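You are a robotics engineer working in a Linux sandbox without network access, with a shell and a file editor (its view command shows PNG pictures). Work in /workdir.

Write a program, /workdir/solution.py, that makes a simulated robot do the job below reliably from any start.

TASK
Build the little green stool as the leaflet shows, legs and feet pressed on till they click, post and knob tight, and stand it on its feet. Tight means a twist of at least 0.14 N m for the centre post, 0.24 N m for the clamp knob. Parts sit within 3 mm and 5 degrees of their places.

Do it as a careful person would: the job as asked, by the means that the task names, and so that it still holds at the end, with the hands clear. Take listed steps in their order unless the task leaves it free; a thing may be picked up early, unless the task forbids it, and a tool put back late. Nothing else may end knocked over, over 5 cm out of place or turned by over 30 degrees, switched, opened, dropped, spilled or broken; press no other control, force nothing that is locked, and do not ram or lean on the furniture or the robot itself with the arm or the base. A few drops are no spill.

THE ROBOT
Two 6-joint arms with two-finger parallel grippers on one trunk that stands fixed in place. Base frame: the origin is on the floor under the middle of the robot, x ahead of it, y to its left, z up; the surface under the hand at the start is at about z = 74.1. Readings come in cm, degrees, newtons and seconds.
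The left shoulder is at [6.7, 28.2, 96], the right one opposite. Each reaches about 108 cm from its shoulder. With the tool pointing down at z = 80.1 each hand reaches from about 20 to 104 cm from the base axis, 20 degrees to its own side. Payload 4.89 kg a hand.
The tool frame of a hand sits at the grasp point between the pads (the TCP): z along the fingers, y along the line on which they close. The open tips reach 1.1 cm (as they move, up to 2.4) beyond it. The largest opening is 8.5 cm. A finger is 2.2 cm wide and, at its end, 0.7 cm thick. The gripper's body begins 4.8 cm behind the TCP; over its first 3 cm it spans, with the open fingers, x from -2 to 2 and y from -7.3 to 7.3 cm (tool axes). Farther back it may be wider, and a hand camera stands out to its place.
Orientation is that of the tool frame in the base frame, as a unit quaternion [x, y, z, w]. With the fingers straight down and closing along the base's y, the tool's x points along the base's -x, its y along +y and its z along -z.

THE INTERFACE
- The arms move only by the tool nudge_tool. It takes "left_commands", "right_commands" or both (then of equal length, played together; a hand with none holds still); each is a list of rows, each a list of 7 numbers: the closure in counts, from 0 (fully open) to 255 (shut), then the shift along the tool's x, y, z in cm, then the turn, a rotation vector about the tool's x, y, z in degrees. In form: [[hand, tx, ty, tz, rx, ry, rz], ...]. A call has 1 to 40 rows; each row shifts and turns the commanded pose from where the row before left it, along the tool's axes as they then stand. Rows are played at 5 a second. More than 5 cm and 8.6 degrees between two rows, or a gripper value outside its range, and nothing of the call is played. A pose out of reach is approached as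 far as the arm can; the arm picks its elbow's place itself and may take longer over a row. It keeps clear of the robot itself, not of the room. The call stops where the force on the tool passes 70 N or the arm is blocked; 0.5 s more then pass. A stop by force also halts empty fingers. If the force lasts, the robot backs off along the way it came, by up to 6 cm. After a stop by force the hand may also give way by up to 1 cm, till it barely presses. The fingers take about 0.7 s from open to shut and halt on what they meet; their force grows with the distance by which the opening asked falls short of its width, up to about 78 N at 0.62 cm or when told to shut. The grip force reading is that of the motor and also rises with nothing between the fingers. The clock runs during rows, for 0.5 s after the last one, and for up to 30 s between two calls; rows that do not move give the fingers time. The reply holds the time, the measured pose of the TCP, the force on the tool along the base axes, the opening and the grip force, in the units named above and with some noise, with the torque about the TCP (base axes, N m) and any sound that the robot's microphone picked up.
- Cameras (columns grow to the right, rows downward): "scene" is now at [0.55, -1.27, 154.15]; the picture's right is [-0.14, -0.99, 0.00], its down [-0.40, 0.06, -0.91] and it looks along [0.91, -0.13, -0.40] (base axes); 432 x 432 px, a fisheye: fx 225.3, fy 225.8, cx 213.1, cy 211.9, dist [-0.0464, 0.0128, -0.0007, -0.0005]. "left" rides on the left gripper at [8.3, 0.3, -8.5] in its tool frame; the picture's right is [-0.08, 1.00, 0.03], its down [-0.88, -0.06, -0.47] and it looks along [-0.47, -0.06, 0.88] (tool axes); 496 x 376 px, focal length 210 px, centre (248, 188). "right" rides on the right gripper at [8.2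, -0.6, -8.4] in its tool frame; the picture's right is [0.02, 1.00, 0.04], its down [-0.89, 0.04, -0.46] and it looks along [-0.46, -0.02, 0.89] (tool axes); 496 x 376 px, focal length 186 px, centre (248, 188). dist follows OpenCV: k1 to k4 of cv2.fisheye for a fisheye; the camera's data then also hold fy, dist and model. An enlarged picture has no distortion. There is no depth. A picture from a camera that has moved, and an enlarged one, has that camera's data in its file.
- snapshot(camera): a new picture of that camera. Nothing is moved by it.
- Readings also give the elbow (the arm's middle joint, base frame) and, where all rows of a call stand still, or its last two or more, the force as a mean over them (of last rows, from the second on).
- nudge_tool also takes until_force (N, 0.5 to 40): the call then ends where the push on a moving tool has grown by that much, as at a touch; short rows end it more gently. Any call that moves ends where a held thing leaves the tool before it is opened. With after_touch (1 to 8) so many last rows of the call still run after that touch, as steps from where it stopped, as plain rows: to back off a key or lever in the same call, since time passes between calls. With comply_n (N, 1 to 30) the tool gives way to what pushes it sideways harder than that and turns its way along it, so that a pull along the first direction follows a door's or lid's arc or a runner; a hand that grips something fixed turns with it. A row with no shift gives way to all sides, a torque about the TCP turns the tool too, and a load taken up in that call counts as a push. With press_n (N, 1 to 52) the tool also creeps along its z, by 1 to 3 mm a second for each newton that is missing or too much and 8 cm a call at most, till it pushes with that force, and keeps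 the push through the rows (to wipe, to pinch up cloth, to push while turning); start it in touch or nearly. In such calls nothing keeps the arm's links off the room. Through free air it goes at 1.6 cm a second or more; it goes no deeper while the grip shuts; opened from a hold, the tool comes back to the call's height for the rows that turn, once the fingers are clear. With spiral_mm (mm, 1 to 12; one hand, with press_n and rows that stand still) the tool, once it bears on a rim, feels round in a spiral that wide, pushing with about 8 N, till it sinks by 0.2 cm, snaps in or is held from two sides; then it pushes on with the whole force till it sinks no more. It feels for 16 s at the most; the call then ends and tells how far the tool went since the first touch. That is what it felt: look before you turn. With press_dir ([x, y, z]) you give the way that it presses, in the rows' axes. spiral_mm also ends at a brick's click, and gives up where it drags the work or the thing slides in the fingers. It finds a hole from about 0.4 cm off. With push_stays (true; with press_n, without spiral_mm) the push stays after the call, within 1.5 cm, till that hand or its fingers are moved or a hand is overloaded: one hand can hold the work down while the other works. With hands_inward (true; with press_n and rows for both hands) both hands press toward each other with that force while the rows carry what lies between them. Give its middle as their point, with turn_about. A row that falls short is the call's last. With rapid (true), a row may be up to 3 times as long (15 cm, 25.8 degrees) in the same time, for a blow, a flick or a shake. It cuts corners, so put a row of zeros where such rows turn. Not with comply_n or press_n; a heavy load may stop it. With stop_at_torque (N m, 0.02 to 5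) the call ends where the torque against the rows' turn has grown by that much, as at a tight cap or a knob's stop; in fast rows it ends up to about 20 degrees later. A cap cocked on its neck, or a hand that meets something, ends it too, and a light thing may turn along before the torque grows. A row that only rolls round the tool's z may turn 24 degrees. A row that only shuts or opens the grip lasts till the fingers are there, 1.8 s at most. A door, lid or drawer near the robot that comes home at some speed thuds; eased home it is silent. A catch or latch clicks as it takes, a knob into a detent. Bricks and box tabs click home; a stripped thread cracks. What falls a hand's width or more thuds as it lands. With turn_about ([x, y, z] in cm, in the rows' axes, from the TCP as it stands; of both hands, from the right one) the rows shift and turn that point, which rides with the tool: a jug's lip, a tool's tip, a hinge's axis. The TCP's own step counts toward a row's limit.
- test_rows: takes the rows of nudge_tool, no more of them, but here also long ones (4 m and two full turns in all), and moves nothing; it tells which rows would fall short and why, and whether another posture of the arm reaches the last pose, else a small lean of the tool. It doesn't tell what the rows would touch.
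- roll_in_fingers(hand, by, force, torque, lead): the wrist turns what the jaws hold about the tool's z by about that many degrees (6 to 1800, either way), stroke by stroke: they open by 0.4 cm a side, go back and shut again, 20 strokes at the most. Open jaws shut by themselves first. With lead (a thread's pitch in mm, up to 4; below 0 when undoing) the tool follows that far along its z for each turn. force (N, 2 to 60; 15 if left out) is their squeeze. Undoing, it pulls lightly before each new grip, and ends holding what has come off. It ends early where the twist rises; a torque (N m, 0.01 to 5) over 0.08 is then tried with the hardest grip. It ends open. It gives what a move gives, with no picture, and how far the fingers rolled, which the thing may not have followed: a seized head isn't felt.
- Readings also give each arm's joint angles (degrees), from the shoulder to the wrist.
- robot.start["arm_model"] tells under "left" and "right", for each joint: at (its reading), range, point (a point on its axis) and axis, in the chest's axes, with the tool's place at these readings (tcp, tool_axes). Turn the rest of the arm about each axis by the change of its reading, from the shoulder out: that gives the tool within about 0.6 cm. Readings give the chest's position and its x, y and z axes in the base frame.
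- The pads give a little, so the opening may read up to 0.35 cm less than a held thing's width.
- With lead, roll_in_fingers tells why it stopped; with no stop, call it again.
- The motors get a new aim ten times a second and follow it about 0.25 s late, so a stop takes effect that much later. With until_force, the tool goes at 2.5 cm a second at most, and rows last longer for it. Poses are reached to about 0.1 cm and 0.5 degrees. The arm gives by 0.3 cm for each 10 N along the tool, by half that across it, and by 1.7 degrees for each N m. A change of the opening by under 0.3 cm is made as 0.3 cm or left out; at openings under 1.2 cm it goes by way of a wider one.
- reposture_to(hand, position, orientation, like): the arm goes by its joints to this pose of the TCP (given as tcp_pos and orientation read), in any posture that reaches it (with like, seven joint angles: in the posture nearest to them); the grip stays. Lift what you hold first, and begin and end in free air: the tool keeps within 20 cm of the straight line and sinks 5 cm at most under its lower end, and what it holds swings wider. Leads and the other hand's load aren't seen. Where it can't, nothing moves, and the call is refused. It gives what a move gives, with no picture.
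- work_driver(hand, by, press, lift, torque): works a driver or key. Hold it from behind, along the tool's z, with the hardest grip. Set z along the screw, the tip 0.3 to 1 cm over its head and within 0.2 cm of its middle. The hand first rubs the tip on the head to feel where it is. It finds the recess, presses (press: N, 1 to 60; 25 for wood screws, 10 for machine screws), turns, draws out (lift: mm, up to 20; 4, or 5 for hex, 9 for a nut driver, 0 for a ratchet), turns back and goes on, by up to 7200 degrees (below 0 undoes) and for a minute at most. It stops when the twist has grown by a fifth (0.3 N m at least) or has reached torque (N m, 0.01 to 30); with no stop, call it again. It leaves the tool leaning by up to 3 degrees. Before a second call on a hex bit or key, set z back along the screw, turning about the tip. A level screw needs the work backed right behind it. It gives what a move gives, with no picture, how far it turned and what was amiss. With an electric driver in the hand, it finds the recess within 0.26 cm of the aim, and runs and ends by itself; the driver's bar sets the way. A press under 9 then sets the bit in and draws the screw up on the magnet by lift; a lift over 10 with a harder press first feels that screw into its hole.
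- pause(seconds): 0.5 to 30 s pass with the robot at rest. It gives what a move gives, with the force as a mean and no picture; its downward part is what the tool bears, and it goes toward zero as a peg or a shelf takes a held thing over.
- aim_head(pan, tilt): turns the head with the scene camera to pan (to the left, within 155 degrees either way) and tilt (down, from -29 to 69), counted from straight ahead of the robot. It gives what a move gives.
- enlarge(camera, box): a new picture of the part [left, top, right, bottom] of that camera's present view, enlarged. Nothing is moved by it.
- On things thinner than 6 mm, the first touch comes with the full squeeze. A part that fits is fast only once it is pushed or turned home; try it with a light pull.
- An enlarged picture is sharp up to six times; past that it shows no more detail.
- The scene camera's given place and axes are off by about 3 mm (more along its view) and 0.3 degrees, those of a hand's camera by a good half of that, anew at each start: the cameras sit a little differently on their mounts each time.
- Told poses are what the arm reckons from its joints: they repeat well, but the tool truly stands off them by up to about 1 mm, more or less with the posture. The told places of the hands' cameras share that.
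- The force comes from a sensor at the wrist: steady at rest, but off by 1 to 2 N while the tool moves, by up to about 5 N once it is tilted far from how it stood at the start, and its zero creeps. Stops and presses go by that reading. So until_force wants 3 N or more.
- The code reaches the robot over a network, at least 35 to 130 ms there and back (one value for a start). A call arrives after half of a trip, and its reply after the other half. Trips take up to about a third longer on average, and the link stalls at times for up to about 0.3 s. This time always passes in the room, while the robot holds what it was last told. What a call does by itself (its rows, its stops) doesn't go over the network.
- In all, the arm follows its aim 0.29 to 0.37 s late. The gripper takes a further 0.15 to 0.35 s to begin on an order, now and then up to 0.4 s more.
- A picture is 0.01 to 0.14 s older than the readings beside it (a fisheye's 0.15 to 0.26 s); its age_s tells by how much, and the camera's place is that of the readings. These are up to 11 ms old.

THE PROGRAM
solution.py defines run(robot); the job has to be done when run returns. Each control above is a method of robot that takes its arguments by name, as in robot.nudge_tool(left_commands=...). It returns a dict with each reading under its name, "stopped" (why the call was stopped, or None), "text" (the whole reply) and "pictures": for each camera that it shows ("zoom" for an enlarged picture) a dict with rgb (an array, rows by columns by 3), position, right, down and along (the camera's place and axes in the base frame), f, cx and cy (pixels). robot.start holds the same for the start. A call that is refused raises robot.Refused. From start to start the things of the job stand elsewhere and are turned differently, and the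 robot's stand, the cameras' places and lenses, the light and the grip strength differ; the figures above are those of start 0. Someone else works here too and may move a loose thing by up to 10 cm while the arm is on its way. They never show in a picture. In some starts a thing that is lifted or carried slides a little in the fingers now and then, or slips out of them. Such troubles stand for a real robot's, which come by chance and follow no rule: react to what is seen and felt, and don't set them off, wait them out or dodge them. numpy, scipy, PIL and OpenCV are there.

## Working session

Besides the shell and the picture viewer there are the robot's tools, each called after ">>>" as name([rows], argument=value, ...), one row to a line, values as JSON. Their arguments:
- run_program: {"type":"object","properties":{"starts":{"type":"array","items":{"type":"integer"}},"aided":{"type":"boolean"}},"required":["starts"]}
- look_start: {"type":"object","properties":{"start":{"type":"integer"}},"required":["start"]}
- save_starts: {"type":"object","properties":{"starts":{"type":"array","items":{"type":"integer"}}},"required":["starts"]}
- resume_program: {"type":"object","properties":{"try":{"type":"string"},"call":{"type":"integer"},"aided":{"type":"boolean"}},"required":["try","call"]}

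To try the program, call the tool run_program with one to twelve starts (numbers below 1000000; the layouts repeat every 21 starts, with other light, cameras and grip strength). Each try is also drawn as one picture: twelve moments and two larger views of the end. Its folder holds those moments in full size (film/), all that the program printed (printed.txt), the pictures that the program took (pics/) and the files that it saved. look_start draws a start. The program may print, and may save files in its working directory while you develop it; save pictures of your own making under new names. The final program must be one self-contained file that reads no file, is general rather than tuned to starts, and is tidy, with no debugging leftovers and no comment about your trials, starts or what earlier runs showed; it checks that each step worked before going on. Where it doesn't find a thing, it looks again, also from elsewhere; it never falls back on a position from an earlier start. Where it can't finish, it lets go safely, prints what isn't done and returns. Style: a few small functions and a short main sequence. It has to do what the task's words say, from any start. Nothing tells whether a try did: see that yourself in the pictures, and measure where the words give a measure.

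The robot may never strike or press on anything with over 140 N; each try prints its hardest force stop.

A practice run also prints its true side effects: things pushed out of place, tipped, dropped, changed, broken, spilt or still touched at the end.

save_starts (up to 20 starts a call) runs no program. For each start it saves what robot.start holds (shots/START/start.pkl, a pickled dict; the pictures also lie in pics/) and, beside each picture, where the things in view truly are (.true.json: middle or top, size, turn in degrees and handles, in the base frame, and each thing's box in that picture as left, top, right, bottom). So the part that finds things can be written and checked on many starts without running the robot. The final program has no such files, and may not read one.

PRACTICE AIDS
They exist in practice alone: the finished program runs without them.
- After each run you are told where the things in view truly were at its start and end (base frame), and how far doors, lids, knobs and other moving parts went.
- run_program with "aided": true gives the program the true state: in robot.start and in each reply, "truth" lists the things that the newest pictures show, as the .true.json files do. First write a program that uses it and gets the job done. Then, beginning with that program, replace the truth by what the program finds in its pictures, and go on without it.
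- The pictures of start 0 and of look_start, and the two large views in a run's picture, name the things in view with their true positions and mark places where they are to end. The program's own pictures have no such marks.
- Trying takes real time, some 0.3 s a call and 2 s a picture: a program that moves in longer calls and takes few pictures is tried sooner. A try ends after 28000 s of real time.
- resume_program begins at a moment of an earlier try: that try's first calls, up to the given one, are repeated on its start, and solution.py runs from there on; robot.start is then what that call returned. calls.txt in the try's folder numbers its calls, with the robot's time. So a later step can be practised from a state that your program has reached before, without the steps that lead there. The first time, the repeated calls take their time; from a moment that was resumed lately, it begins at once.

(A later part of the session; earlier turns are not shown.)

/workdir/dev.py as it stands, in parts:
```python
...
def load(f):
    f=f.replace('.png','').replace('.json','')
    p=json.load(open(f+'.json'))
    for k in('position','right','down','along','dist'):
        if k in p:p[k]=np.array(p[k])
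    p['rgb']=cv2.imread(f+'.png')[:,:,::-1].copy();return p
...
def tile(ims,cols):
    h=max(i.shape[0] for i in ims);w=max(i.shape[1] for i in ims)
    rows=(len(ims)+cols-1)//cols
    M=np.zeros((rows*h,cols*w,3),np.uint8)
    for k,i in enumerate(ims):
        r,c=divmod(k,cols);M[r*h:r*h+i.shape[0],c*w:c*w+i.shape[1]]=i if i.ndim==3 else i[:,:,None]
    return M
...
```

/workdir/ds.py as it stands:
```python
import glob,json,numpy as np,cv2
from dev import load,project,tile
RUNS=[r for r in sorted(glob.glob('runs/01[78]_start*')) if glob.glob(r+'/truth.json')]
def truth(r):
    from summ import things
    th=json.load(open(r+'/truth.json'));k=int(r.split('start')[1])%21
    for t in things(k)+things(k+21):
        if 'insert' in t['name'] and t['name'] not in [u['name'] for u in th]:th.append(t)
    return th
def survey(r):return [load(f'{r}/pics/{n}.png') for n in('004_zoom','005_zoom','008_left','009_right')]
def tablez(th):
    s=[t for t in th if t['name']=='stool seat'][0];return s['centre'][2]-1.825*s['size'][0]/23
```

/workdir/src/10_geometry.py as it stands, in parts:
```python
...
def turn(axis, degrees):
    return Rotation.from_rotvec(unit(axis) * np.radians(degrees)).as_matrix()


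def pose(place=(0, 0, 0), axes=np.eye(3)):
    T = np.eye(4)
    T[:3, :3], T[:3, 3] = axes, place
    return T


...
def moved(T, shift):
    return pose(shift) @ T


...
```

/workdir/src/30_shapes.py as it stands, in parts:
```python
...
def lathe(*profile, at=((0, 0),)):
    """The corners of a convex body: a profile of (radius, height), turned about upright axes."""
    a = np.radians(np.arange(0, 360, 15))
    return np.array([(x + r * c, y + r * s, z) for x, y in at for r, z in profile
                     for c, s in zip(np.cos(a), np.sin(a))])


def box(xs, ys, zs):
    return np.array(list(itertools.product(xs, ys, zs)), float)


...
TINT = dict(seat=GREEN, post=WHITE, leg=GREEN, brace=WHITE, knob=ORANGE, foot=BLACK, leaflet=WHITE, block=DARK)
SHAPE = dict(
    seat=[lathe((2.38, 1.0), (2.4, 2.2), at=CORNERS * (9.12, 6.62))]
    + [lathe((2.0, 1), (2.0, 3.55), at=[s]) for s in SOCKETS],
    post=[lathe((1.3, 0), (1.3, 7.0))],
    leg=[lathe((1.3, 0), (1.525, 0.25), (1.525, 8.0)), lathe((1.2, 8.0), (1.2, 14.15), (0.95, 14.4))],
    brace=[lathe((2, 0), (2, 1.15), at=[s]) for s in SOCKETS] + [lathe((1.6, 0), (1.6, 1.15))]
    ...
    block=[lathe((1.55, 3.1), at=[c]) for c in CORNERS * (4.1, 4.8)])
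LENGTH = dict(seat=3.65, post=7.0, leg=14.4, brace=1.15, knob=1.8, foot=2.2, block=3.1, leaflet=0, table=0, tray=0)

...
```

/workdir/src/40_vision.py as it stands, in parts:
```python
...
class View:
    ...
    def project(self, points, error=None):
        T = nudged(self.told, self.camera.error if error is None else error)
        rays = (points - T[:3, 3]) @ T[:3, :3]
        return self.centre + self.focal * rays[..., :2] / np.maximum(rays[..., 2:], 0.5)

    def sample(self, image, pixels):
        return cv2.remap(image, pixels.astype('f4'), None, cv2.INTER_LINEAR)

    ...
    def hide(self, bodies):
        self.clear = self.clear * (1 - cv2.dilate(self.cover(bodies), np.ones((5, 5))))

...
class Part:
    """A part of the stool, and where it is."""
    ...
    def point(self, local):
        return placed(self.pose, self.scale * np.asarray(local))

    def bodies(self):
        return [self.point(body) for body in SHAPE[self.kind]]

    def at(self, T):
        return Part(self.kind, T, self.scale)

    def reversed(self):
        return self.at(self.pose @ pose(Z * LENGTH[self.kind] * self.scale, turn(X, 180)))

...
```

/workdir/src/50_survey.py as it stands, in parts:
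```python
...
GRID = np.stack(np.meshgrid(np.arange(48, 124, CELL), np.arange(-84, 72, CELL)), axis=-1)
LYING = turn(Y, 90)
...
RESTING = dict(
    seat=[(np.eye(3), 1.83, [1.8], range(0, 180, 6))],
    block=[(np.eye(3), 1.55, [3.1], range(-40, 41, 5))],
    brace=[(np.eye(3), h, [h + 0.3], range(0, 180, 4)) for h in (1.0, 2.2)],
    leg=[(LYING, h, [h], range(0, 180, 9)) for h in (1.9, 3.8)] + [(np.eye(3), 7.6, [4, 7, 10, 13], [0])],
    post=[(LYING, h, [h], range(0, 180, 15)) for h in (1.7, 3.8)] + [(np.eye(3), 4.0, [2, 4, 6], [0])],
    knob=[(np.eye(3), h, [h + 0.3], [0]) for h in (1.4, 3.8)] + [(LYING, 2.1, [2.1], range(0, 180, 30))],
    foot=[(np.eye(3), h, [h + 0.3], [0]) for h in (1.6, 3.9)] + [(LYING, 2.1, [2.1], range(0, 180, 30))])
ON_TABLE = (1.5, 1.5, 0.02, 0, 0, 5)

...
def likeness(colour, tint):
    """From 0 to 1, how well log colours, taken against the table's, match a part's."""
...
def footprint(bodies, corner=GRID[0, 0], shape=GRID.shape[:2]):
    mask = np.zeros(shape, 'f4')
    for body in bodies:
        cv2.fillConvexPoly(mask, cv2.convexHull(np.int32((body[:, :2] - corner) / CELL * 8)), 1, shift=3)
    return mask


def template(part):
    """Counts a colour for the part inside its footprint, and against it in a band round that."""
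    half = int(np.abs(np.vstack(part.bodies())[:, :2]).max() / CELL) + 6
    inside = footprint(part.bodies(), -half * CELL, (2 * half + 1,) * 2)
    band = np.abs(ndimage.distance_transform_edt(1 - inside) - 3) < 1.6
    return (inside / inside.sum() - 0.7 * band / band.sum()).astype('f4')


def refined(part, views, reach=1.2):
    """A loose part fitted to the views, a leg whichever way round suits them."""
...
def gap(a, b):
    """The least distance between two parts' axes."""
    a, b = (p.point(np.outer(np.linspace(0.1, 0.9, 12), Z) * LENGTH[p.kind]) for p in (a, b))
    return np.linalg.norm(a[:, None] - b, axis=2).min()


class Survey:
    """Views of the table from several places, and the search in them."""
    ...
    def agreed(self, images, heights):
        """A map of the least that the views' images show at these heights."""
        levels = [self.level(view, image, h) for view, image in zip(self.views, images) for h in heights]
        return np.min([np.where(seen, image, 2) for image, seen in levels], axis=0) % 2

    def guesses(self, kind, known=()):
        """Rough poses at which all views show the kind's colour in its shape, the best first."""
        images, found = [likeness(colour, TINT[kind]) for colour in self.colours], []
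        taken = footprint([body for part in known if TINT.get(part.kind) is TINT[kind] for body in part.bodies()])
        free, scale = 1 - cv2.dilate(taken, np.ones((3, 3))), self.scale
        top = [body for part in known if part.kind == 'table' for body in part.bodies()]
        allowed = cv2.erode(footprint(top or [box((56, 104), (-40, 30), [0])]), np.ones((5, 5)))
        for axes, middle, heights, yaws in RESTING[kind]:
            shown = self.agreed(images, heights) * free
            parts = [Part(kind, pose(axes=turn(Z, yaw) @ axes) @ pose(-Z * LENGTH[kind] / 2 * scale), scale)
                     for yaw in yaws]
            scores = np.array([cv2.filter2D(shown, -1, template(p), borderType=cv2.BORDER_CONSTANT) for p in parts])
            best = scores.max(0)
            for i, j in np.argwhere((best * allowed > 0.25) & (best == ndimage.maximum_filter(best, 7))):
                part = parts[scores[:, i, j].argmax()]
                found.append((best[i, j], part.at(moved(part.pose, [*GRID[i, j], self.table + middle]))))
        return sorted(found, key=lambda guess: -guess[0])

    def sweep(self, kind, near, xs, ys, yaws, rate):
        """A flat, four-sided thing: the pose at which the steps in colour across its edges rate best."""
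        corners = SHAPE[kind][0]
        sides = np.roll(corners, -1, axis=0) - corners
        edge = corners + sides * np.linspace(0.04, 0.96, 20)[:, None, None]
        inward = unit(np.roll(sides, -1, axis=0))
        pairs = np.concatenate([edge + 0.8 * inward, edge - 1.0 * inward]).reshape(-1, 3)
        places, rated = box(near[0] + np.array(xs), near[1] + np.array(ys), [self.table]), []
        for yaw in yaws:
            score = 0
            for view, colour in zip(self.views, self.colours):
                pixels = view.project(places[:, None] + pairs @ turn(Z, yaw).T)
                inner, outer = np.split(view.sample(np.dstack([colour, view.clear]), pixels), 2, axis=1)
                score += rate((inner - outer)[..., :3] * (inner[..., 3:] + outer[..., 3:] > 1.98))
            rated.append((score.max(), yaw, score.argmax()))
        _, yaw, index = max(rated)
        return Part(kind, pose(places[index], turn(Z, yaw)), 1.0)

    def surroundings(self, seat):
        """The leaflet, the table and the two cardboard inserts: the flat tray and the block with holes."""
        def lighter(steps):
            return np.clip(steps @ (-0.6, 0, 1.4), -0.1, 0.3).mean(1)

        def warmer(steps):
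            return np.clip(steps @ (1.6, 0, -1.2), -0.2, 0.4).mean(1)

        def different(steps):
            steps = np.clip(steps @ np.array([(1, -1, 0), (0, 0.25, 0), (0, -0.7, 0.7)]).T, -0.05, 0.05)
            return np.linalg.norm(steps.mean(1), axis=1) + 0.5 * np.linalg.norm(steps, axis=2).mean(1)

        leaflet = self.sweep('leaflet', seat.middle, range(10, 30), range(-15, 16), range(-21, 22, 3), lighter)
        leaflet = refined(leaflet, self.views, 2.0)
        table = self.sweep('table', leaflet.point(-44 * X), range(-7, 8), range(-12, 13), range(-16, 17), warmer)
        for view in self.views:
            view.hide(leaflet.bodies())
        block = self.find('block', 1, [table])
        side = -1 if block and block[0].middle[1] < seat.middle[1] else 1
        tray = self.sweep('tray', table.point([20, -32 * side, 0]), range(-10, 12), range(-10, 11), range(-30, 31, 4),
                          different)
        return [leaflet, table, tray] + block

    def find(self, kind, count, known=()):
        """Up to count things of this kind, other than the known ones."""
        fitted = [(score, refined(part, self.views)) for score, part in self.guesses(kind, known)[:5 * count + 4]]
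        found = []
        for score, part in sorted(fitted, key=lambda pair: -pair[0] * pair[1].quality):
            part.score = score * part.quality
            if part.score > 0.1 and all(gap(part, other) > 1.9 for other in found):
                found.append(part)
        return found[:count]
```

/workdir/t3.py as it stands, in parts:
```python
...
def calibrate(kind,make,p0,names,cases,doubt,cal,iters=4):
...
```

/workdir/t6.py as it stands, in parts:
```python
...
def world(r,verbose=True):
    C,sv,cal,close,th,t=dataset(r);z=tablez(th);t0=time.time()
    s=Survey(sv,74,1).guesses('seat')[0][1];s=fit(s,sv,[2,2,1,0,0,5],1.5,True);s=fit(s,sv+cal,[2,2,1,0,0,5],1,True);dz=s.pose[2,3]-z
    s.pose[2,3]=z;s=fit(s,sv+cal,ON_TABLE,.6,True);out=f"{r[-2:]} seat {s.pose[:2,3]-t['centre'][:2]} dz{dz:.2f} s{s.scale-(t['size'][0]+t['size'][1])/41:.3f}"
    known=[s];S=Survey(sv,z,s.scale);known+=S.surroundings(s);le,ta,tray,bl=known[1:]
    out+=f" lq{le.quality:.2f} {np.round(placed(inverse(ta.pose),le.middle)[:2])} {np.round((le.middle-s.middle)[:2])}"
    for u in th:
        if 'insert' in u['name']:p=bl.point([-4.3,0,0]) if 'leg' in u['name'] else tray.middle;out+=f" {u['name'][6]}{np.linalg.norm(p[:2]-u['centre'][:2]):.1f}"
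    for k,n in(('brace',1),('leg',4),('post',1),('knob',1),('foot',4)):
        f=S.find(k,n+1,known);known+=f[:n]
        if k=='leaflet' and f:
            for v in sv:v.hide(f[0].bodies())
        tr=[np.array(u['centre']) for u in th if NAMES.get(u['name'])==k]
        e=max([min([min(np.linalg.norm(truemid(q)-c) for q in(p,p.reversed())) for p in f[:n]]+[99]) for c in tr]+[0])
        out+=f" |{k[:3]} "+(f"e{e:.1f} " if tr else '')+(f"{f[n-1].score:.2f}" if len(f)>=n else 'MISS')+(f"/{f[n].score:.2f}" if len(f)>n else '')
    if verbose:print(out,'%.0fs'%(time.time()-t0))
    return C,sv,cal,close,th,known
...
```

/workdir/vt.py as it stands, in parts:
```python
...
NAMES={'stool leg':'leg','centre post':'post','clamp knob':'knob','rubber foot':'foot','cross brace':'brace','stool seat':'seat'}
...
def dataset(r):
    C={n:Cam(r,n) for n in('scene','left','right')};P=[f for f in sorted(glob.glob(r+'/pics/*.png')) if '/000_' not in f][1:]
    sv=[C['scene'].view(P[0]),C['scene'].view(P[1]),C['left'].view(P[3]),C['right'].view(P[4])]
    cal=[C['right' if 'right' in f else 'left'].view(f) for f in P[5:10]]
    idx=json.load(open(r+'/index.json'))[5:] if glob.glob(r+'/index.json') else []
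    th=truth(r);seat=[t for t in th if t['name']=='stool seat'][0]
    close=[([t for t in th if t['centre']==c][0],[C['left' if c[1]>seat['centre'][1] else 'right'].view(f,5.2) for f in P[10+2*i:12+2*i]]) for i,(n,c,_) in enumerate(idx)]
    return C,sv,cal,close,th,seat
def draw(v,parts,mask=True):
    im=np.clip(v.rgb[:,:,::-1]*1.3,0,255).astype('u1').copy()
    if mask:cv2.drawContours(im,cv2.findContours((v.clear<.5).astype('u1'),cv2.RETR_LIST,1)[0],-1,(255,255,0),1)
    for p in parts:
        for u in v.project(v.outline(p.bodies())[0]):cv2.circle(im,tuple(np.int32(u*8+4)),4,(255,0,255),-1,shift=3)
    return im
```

View /tmp/m.png

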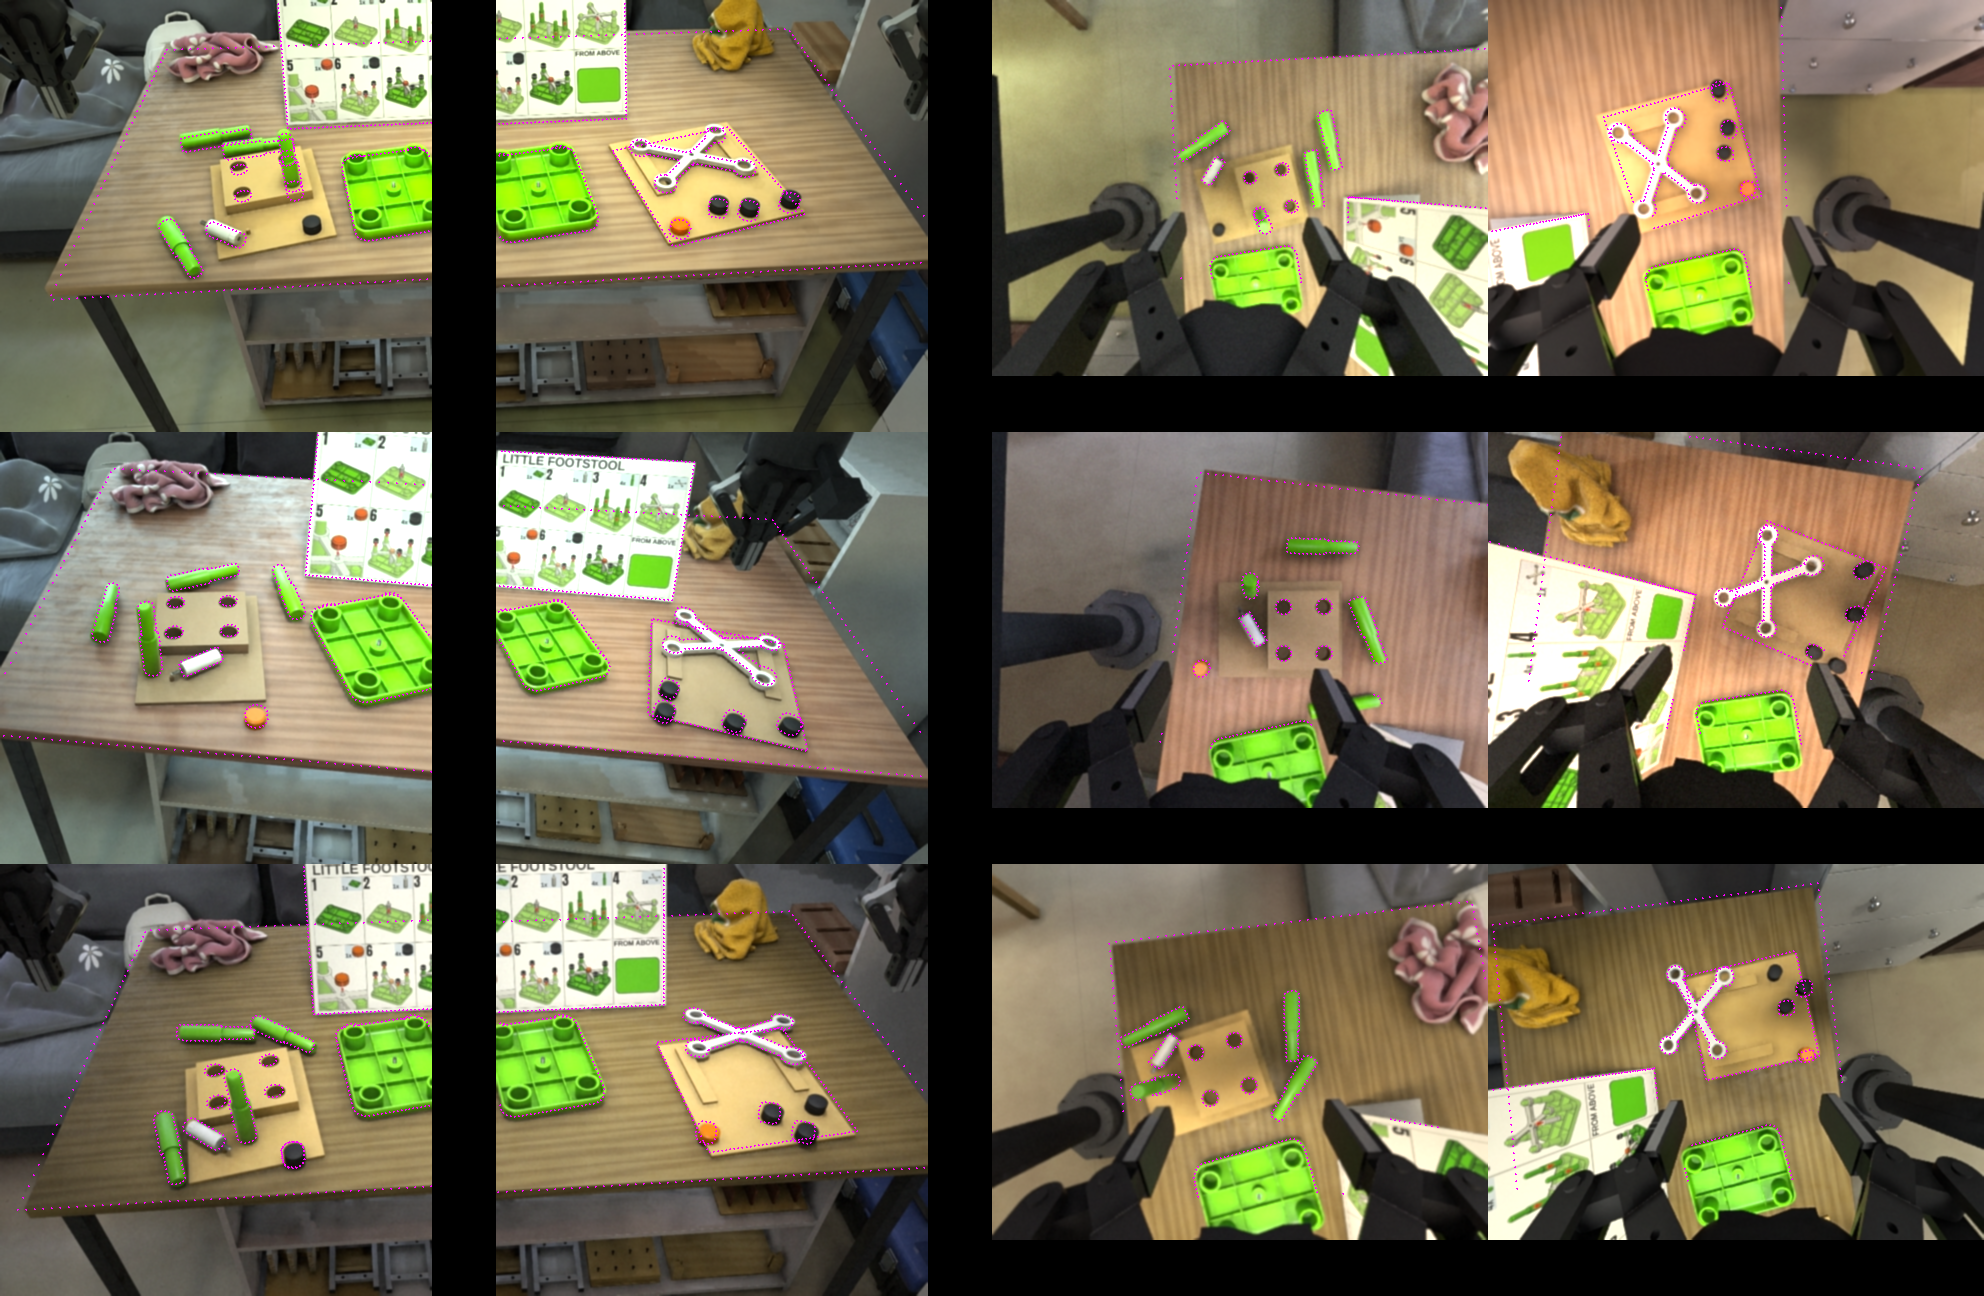

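```bash
cd /workdir && cat > t9.py <<'E'
from vt import *
import pickle
W=pickle.load(open('/tmp/W.pkl','rb'));F=[];H=[]
for r in RUNS:
    C,sv,cal,close,th,t=dataset(r);z=tablez(th)
    for n,e in W[r][1].items():C[n].error=e
    S=Survey(sv,z,1);bl=[Part(*p) for p in W[r][0] if p[0]=='block'][0]
    for L,pts in((F,[np.array(u['centre'])+[0,0,.3] for u in th if u['name']=='rubber foot']),(H,[b.mean(0) for b in bl.bodies()])):
      for P in pts:
        for i,(v,c) in enumerate(zip(sv,S.colours)):
            px=v.project(P+lathe((.8,0)))[None]
            if v.sample(v.clear,px).min()>.99:
                k=np.median(v.sample(c,px)[0],0);L.append((int(r[-2:]),i,k[2]-k[0],-k[1]))
F=np.array(F);H=np.array(H)
print(F[np.argsort(F[:,2])[:8]]);print(F[np.argsort(F[:,3])[:8]]);print(np.percentile(F[:,2:],[5,25,50,95],axis=0));print(np.percentile(H[:,2:],[5,25,50,75,95],axis=0))
E
python t9.py
```

```text
[[30.    0.    0.29  0.7 ]
 [28.    0.    0.36  0.55]
 [29.    2.    0.36  0.82]
 [46.    1.    0.39  0.93]
 [46.    1.    0.39  0.82]
 [30.    2.    0.39  0.99]
 [46.    0.    0.39  0.88]
 [46.    1.    0.4   0.87]]
[[28.    0.    0.36  0.55]
 [28.    1.    0.46  0.57]
 [34.    3.    0.52  0.61]
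 [28.    2.    0.42  0.62]
 [34.    1.    0.6   0.63]
 [26.    0.    0.43  0.64]
 [26.    2.    0.51  0.64]
 [32.    3.    0.58  0.64]]
[[0.41 0.64]
 [0.45 0.78]
 [0.49 0.88]
 [0.62 1.14]]
[[-0.44  0.26]
 [-0.27  0.56]
 [-0.16  0.77]
 [-0.02  0.87]
 [ 0.02  1.  ]]
```

```bash
cd /workdir && cat > t9.py <<'E'
from vt import *
import pickle
W=pickle.load(open('/tmp/W.pkl','rb'));F=[];H=[]
r=[r for r in RUNS if r[-2:]=='29'][0]
C,sv,cal,close,th,t=dataset(r);z=tablez(th)
for n,e in W[r][1].items():C[n].error=e
S=Survey(sv,z,1);P=np.array([75.8,17.5,75.5])
for v,c in zip(sv,S.colours):
    px=v.project(P+lathe((.8,0)))[None];print(px[0,0],v.sample(v.clear,px).mean(),v.sample(likeness(c,BLACK),px).mean())
known=[Part(*p) for p in W[r][0] if p[0]!='foot']
for v in sv:v.hide(known[1].bodies())
for s,p in S.guesses('foot',known)[:30]:q=refined(p,sv);print(round(s,2),p.middle,p.axis,round(q.quality,2),q.middle)
E
python t9.py
```

```text
[312.11 220.35] 1.0 1.0
[-41.79 221.31] 0.0 0.0
[229.78 230.03] 1.0 0.92274576
[251.59 354.6 ] 0.0 1.0
0.7 [ 78.67 -62.33  75.54] [0. 1. 0.] 0.08 [ 79.07 -62.77  76.31]
0.68 [ 78.33 -61.    77.34] [0. 0. 1.] 0.08 [ 78.38 -61.57  77.85]
0.66 [ 81.   -63.    75.04] [0. 0. 1.] 0.08 [ 80.93 -63.53  75.4 ]
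0.66 [117.67 -60.    75.54] [0. 1. 0.] 0.03 [117.65 -59.57  75.16]
0.6 [ 82.67 -42.    75.54] [1. 0. 0.] 0.59 [ 82.7  -41.74  75.11]
0.6 [ 82.67 -41.67  75.54] [1. 0. 0.] 0.59 [ 82.7  -41.73  75.12]
0.6 [ 82.67 -41.33  75.54] [1. 0. 0.] 0.58 [ 82.7  -41.72  75.12]
0.58 [118.   -60.67  75.04] [0. 0. 1.] 0.03 [118.06 -60.25  74.82]
0.57 [114.33 -59.    77.34] [0. 0. 1.] 0.04 [114.42 -58.58  77.15]
0.54 [118.67  61.67  77.34] [0. 0. 1.] 0.15 [119.33  61.77  77.96]
0.54 [ 93.67 -61.67  75.54] [0. 1. 0.] 0.08 [ 93.69 -62.1   75.91]
0.54 [ 86.   -62.    75.54] [0. 1. 0.] 0.06 [ 86.21 -62.48  76.17]
0.54 [ 87.67 -62.    75.54] [0. 1. 0.] 0.06 [ 87.93 -62.39  76.15]
0.53 [ 99.67 -61.33  75.54] [0. 1. 0.] 0.05 [ 99.75 -61.64  75.9 ]
0.53 [110.33 -60.67  75.54] [0. 1. 0.] 0.03 [110.42 -60.96  75.89]
0.53 [104.   -61.    75.54] [0. 1. 0.] 0.04 [104.06 -61.32  75.87]
0.53 [ 80.67 -34.33  75.54] [1. 0. 0.] 0.62 [ 80.57 -33.86  75.06]
0.53 [ 80.67 -34.    75.54] [1. 0. 0.] 0.62 [ 80.57 -33.85  75.06]
0.53 [ 80.67 -33.67  75.54] [1. 0. 0.] 0.62 [ 80.57 -33.83  75.06]
0.53 [ 80.67 -33.33  75.54] [1. 0. 0.] 0.63 [ 80.58 -33.81  75.03]
0.49 [ 86.67 -60.67  77.34] [0. 0. 1.] 0.06 [ 86.8  -61.06  77.81]
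0.49 [ 92.67 -60.33  77.34] [0. 0. 1.] 0.06 [ 92.72 -60.73  77.72]
0.49 [ 93.   -62.33  75.04] [0. 0. 1.] 0.06 [ 92.73 -63.03  75.27]
0.49 [ 98.   -60.    77.34] [0. 0. 1.] 0.06 [ 97.66 -60.73  77.48]
0.49 [109.   -61.33  75.04] [0. 0. 1.] 0.04 [109.08 -61.61  75.37]
0.49 [ 83.67 -63.33  77.34] [0. 0. 1.] 0.07 [ 83.32 -62.69  76.43]
0.49 [ 96.33 -62.    75.04] [0. 0. 1.] 0.06 [ 96.05 -62.77  75.3 ]
0.49 [108.33 -59.33  77.34] [0. 0. 1.] 0.03 [108.26 -59.72  77.54]
0.49 [ 89.67 -62.33  75.04] [0. 0. 1.] 0.05 [ 89.89 -62.77  75.65]
0.49 [102.67 -61.67  75.04] [0. 0. 1.] 0.05 [102.72 -62.    75.37]
```

```bash
cd /workdir && python - <<'E'
s=open('src/30_shapes.py').read()
s=s.replace('''LENGTH = dict(''','''# What a hand has to keep clear of, where that is more than the outline that is seen.
SOLID = dict(
    SHAPE,
    post=SHAPE['post'] + [lathe((0.4, 7), (0.4, 8.9))],
    leaflet=[np.vstack([SHAPE['leaflet'][0], box((-0.5, 18), (-21, 21), (0,))])],
    table=[box((-25, 90), (-90, 90), (-9, 0))],
    tray=[box((-13.8, 13.8), (-12.9, 12.9), (0, 0.8))],
    block=[box((-7.2, 7.2), (-8.1, 8.1), (0, 3.1)), box((-17.7, 9.1), (-10.6, 10.6), (0, 0.75))])
LENGTH = dict(''')
open('src/30_shapes.py','w').write(s)
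s=open('src/40_vision.py').read()
s=s.replace('''    def bodies(self):
        return [self.point(body) for body in SHAPE[self.kind]]
''','''    def bodies(self, shapes=SHAPE):
        return [self.point(body) for body in shapes[self.kind]]
''')
open('src/40_vision.py','w').write(s)
s=open('src/50_survey.py').read()
old=s[s.index("    def guesses"):s.index("    def sweep")]
new='''    def guesses(self, kind, known=()):
        """Rough poses at which all views show the kind's colour in its shape, the best first."""
        images, found, scale = [likeness(colour, TINT[kind]) for colour in self.colours], [], self.scale
        tops = {part.kind: footprint(part.bodies(SOLID if part.kind == 'block' else SHAPE)[:1]) for part in known}
        low = cv2.erode(tops.get('table', np.ones(GRID.shape[:2])), np.ones((45, 5))) * (GRID[..., 0] < 113)
        high = cv2.dilate(tops.get('block', 0) + tops.get('seat', 0 * low), np.ones((9, 9)))
        for (axes, middle, heights, yaws), (rise, allowed) in itertools.product(RESTING[kind], ((0, low), (2, high))):
            if not allowed.any():
                continue
            shown = self.agreed(images, np.add(heights, rise))
            parts = [Part(kind, pose(axes=turn(Z, yaw) @ axes) @ pose(-Z * LENGTH[kind] / 2 * scale), scale)
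                     for yaw in yaws]
            scores = np.array([cv2.filter2D(shown, -1, template(p), borderType=cv2.BORDER_CONSTANT) for p in parts])
            best = cv2.GaussianBlur(scores.max(0), (0, 0), 0.7)
            for i, j in np.argwhere((best * allowed > 0.22) & (best == ndimage.maximum_filter(best, 7))):
                part = parts[scores[:, i, j].argmax()]
                found.append((best[i, j], part.at(moved(part.pose, [*GRID[i, j], self.table + middle + rise]))))
        return sorted(found, key=lambda guess: -guess[0])

'''
s=s.replace(old,new)
old=s[s.index("    brace=[(np.eye(3), h"):s.index("ON_TABLE =")]
new='''    brace=[(np.eye(3), h, [h + 0.3], range(0, 180, 4)) for h in (1.0, 2.2)],
    leg=[(LYING, 1.9, [1.9], range(0, 180, 9)), (np.eye(3), 7.6, [4, 7, 10, 13], [0])],
    post=[(LYING, 1.7, [1.7], range(0, 180, 15)), (np.eye(3), 4.0, [2, 4, 6], [0])],
    knob=[(np.eye(3), 1.4, [1.7], [0]), (LYING, 2.1, [2.1], range(0, 180, 30))],
    foot=[(np.eye(3), 1.6, [1.9], [0]), (LYING, 2.1, [2.1], range(0, 180, 30))])
'''
s=s.replace(old,new)
old=s[s.index("    def find("):]
new='''    def hide(self, parts):
        for view in self.views:
            view.hide([body for part in parts for body in part.bodies()])

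    def find(self, kind, count, known):
        """Up to count things of this kind. What is found is hidden from the further search."""
        fitted = [(score, refined(part, self.views)) for score, part in self.guesses(kind, known)[:4 * count + 5]]
        found = []
        for score, part in sorted(fitted, key=lambda pair: -pair[0] * pair[1].quality):
            if len(found) < count and all(gap(part, other) > 1.9 for other in found):
                part = refined(part, self.views, 0.6) if found else part
                part.score = score * part.quality
                if score * part.quality > 0.1:
                    found.append(part)
                    self.hide([part] * (kind != 'block'))
        return found
'''
s=s.replace(old,new)
s=s.replace('''        for view in self.views:
            view.hide(leaflet.bodies())
''','''        self.hide([leaflet, seat])
''')
open('src/50_survey.py','w').write(s)
s=open('t6.py').read()
s=s.replace("f=S.find(k,n+1,known)","f=S.find(k,n,known)")
open('t6.py','w').write(s)
E
python t6.py | cut -c1-2,50-
```

```text
26.] [18. -6.] b0.3 l0.3 |bra e0.4 0.43 |leg e0.3 0.56 |pos e0.2 0.51 |kno e0.4 0.48 |foo e0.4 0.39 4s
27 1.] [23.  0.] l0.2 b0.6 |bra e0.2 0.48 |leg e0.8 0.37 |pos e0.2 0.42 |kno e0.1 0.49 |foo e0.3 0.43 4s
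28] [15.  5.] l0.2 |bra e0.4 0.47 |leg e0.3 0.37 |pos e0.2 0.38 |kno e0.1 0.48 |foo e0.4 0.27 5s
297.] [24.  3.] l0.1 b0.6 |bra e0.2 0.45 |leg e0.6 0.27 |pos e0.3 0.40 |kno e0.1 0.65 |foo e0.3 0.30 5s
301.] [17.  2.] b0.2 l0.0 |bra e0.8 0.34 |leg e1.1 0.55 |pos e0.4 0.25 |kno e0.2 0.57 |foo e0.5 0.36 4s
31-6.] [ 18. -10.] b0.4 l0.3 |bra e0.3 0.42 |leg e0.4 0.50 |pos e0.4 0.27 |kno e0.3 0.38 |foo e0.6 0.33 5s
32-4.] [22. -6.] b0.7 l0.2 |bra e0.3 0.38 |leg e0.6 0.55 |pos e0.9 0.23 |kno e0.3 0.63 |foo e0.3 0.49 5s
33 4.] [18.  2.] b0.8 l0.3 |bra e0.3 0.35 |leg e1.9 0.32 |pos e0.2 0.41 |kno e0.1 0.58 |foo e0.5 0.36 5s
34 4.] [18.  4.] b0.3 l0.4 |bra e0.3 0.41 |leg e0.5 0.36 |pos e0.3 0.51 |kno e0.2 0.64 |foo e0.3 0.46 5s
35.] [17.  1.] b0.6 l0.1 |bra e0.4 0.49 |leg e0.3 0.39 |pos e0.2 0.60 |kno e0.2 0.70 |foo e0.5 0.54 5s
36] [19. -3.] b0.7 l0.1 |bra e0.1 0.40 |leg e0.5 0.58 |pos e0.9 0.38 |kno e0.1 0.58 |foo e0.3 0.36 5s
373.] [18. -2.] l0.2 b0.6 |bra e0.3 0.47 |leg e0.6 0.64 |pos e0.2 0.35 |kno e0.3 0.68 |foo e0.2 0.43 5s
380.] [23. -4.] l0.2 b0.1 |bra e0.4 0.52 |leg e0.7 0.51 |pos e0.2 0.63 |kno e0.1 0.53 |foo e0.3 0.42 5s
39-0.] [19. -2.] b3.7 |bra e0.2 0.37 |leg e0.9 0.63 |pos e0.5 0.41 |kno e0.2 0.71 |foo e0.4 0.52 5s
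40-1.] [22. -3.] l0.3 |bra e0.2 0.44 |leg e2.1 0.30 |pos e0.1 0.31 |kno e0.1 0.55 |foo e0.2 0.53 4s
41.] [18. -4.] b0.7 l0.4 |bra e0.4 0.46 |leg e0.4 0.30 |pos e0.5 0.29 |kno e0.4 0.59 |foo e0.4 0.39 5s
428.] [24.  8.] b0.5 l0.1 |bra e0.1 0.39 |leg e0.4 0.30 |pos e0.1 0.40 |kno e0.1 0.58 |foo e0.3 0.37 5s
432.] [23. -1.] b0.7 l0.3 |bra e0.4 0.34 |leg e0.3 0.60 |pos e0.3 0.37 |kno e0.3 0.48 |foo e0.7 0.33 4s
45 1.] [20. -0.] b0.5 l0.1 |bra e0.4 0.52 |leg e0.8 0.49 |pos e0.4 0.42 |kno e0.3 0.69 |foo e0.5 0.45 5s
46  4.] [16.  4.] b0.0 l0.2 |bra e0.4 0.44 |leg e0.5 0.48 |pos e0.6 0.49 |kno e0.3 0.55 |foo e0.3 0.36 4s
```

```bash
cd /workdir && python - <<'E'
s=open('src/50_survey.py').read()
s=s.replace("            if not allowed.any():\n","            if not allowed.any() or middle + rise > 9:\n")
open('src/50_survey.py','w').write(s)
E
python t6.py | cut -c1-2,80-100 | tr '\n' ' '; cat > t10.py <<'E'
from t3 import *
import pickle
W=pickle.load(open('/tmp/W.pkl','rb'));CASES={k:[] for k in NAMES.values()}
for r in RUNS:
    C,sv,cal,close,th,t=dataset(r)
    for n,e in W[r][1].items():C[n].error=e
    known=[Part(*p) for p in W[r][0]]
    for u,vs in close:
        k=NAMES[u['name']];p=min([p for p in known if p.kind==k],key=lambda p:np.linalg.norm(p.middle-u['centre']))
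        q=refined(p,vs,1.0);CASES[k].append((q,vs,u,r,sv))
if __name__=='__main__':
  for k,cs in CASES.items():
    if not cs:continue
    E=np.array([min([w.middle+w.axis*.95*(k=='post')-u['centre'] for w in(q,q.reversed())],key=np.linalg.norm) for q,vs,u,r,sv in cs])
    print(k,len(cs),np.median(E,0),np.percentile(np.abs(E),[50,90,100],axis=0).ravel(),np.percentile([c[0].quality for c in cs],[0,10,50]))
  ims=[]
  for k in('leg','post','brace','knob','foot'):
    cs=sorted(CASES[k],key=lambda c:c[0].quality)
    for q,vs,u,r,sv in(cs[0],cs[1],cs[len(cs)//2]):ims+=[cv2.resize(draw(v,[q]),(320,243),interpolation=cv2.INTER_AREA) for v in vs]
  cv2.imwrite('/tmp/m.png',tile(ims,6))
E
python t10.py
```

```text
26.4 0.43 |leg e0.3 0.5 27e0.2 0.48 |leg e0.8 0 287 |leg e0.3 0.37 |pos 290.2 0.45 |leg e0.6 0. 300.8 0.34 |leg e1.1 0. 31a e0.3 0.42 |leg e0.4 32e0.3 0.38 |leg e0.6 0 33e0.3 0.35 |leg e1.9 0 34e0.3 0.41 |leg e0.5 0 35.4 0.49 |leg e0.3 0.3 361 0.40 |leg e0.5 0.58 370.3 0.47 |leg e0.6 0. 380.4 0.52 |leg e0.7 0. 390.37 |leg e0.9 0.63 | 400.44 |leg e2.2 0.29 | 41.4 0.46 |leg e0.4 0.3 420.1 0.39 |leg e0.4 0. 430.4 0.34 |leg e0.3 0. 45e0.4 0.52 |leg e0.8 0 46 e0.4 0.44 |leg e0.5  leg 44 [ 0.05 -0.03 -0.27] [0.07 0.07 0.27 0.18 0.22 0.4  0.33 0.31 0.61] [0.64 0.73 0.93]
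post 14 [ 0.07 -0.04 -0.34] [0.08 0.1  0.34 0.23 0.29 0.62 0.34 0.32 0.67] [0.52 0.66 0.74]
knob 15 [-0.01 -0.03 -0.41] [0.05 0.06 0.41 0.12 0.16 0.54 0.18 0.22 0.67] [0.63 0.7  0.82]
foot 73 [ 0.02 -0.01 -0.42] [0.06 0.06 0.44 0.19 0.17 0.61 0.49 0.35 1.04] [0.25 0.38 0.79]
brace 17 [ 0.11  0.01 -0.15] [0.11 0.05 0.15 0.18 0.09 0.24 0.2  0.1  0.26] [0.34 0.57 0.61]
```

View /tmp/m.png

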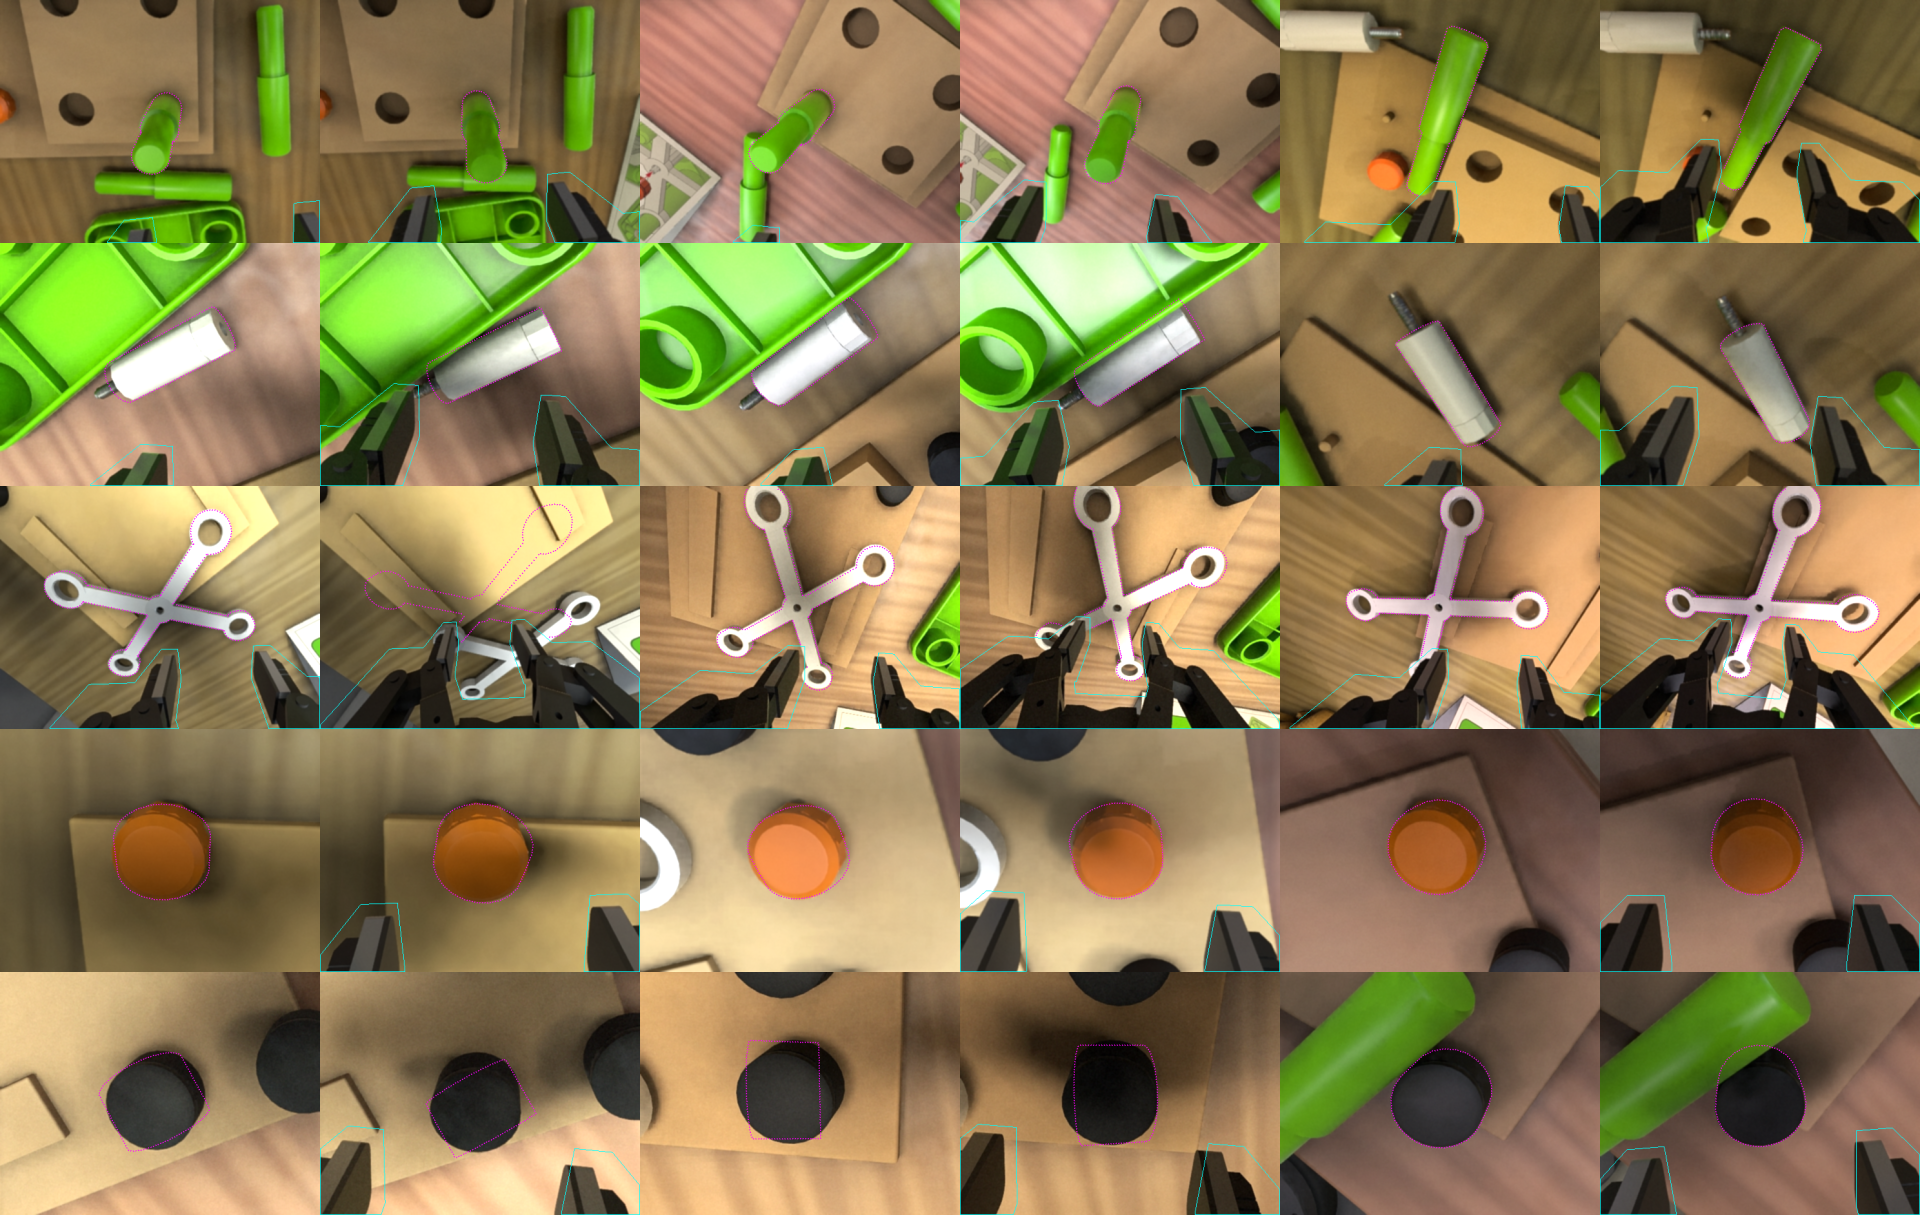

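```bash
cd /workdir && cat > t11.py <<'E'
from t10 import *
def cases(k):
    out=[]
    for q,vs,u,r,sv in CASES[k]:
        if k in('foot','knob'):
            if u['tilt']>1:continue
            q=q.at(pose())
        if k=='post':q=min((q,q.reversed()),key=lambda w:np.linalg.norm(w.middle+w.axis*.95-u['centre']))
        out.append((q.at(moved(q.pose,u['centre']-q.middle-q.axis*.95*q.scale*(k=='post'))),vs))
    return out
d=[.06,.06,.06]
calibrate('foot',lambda p:[lathe((p[0],p[1]),(p[2],p[3]))],[1.675,0,1.675,2.2],'r0 z0 r1 z1',cases('foot'),d+[.1,.1,0],False)
calibrate('knob',lambda p:[lathe((p[0],p[1]),(p[2],p[3]),(p[4],p[5]))],[1.7,0,1.72,1.55,1.45,1.8],'r0 z0 r1 z1 r2 z2',cases('knob'),d+[.1,.1,0],False)
calibrate('post',lambda p:[lathe((p[0],p[1]),(p[2],p[3]))],[1.3,0,1.3,7],'r0 z0 r1 z1',cases('post'),d+[2,2,0],False)
calibrate('leg',lambda p:[lathe((p[0]-.25,p[1]),(p[0],p[1]+.25),(p[0],p[2])),lathe((p[3],p[2]),(p[3],p[4]-.25),(p[3]-.25,p[4]))],[1.525,0,8,1.2,14.4],'r0 z0 z1 r1 z2',cases('leg'),d+[2,2,0],False)
calibrate('brace',lambda p:[lathe((p[0],p[1]),(p[0],p[2]),at=[s]) for s in SOCKETS]+[lathe((p[3],p[1]),(p[3],p[2]))]+[lathe((p[4],p[1]),(p[4],p[2]),at=[s,-s]) for s in SOCKETS[:2]],[2,0,1.15,1.6,.8],'r z0 z1 hub arm',cases('brace'),d+[2,2,2],False)
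E
python t11.py
```

```text
foot {'r0': 1.72, 'z0': -0.2, 'r1': 1.71, 'z1': 1.84} pix [-0.27 -0.16 -1.93] q [0.6  0.64 0.69] err [-0.01  0.   -0.21  0.  ] [0.05 0.07 0.03 0.  ]
foot {'r0': 1.71, 'z0': -0.2, 'r1': 1.7, 'z1': 1.79} pix [-0.44  0.34 -1.32] q [0.71 0.78 0.84] err [ 0.03 -0.01 -0.08  0.  ] [0.05 0.07 0.05 0.  ]
knob {'r0': 1.7, 'z0': -0.15, 'r1': 1.69, 'z1': 1.33, 'r2': 1.45, 'z2': 1.8} pix [ 0.27 -1.06 -0.07] q [0.58 0.61 0.7 ] err [-0.03  0.01 -0.2   0.  ] [0.06 0.06 0.03 0.  ]
knob {'r0': 1.69, 'z0': -0.14, 'r1': 1.69, 'z1': 1.3, 'r2': 1.58, 'z2': 1.51} pix [ 0.18 -0.94 -0.3 ] q [0.82 0.85 0.9 ] err [-0.01 -0.01 -0.03  0.  ] [0.07 0.06 0.04 0.  ]
post {'r0': 1.26, 'z0': 0.04, 'r1': 1.25, 'z1': 6.89} pix [ 0.02 -2.2   0.59] q [0.46 0.51 0.67] err [-0.02 -0.02 -0.1   0.  ] [0.07 0.08 0.05 0.  ]
post {'r0': 1.23, 'z0': 0.07, 'r1': 1.24, 'z1': 6.66} pix [-0.02 -2.05  0.65] q [0.62 0.67 0.79] err [-0.02 -0.01 -0.03  0.  ] [0.07 0.09 0.07 0.  ]
leg {'r0': 1.51, 'z0': 0.04, 'z1': 8.07, 'r1': 1.17, 'z2': 14.31} pix [-0.04 -0.65  0.18] q [0.5  0.63 0.88] err [ 0.03 -0.02 -0.1   0.  ] [0.06 0.07 0.06 0.  ]
leg {'r0': 1.47, 'z0': 0.06, 'z1': 8.11, 'r1': 1.13, 'z2': 14.28} pix [-0.01 -0.6   0.64] q [0.54 0.68 0.87] err [-0. -0. -0.  0.] [0.06 0.08 0.06 0.  ]
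brace {'r': 2.06, 'z0': 0.13, 'z1': 0.85, 'hub': 1.71, 'arm': 0.9} pix [-0.2   0.83 -0.16] q [0.33 0.58 0.6 ] err [ 0.08  0.01 -0.06  0.  ] [0.05 0.05 0.05 0.  ]
brace {'r': 2.07, 'z0': 0.71, 'z1': 0.72, 'hub': 1.75, 'arm': 0.94} pix [-0.33  0.21  0.41] q [0.52 0.83 0.92] err [ 0.07 -0.02  0.04  0.  ] [0.06 0.06 0.04 0.  ]
```

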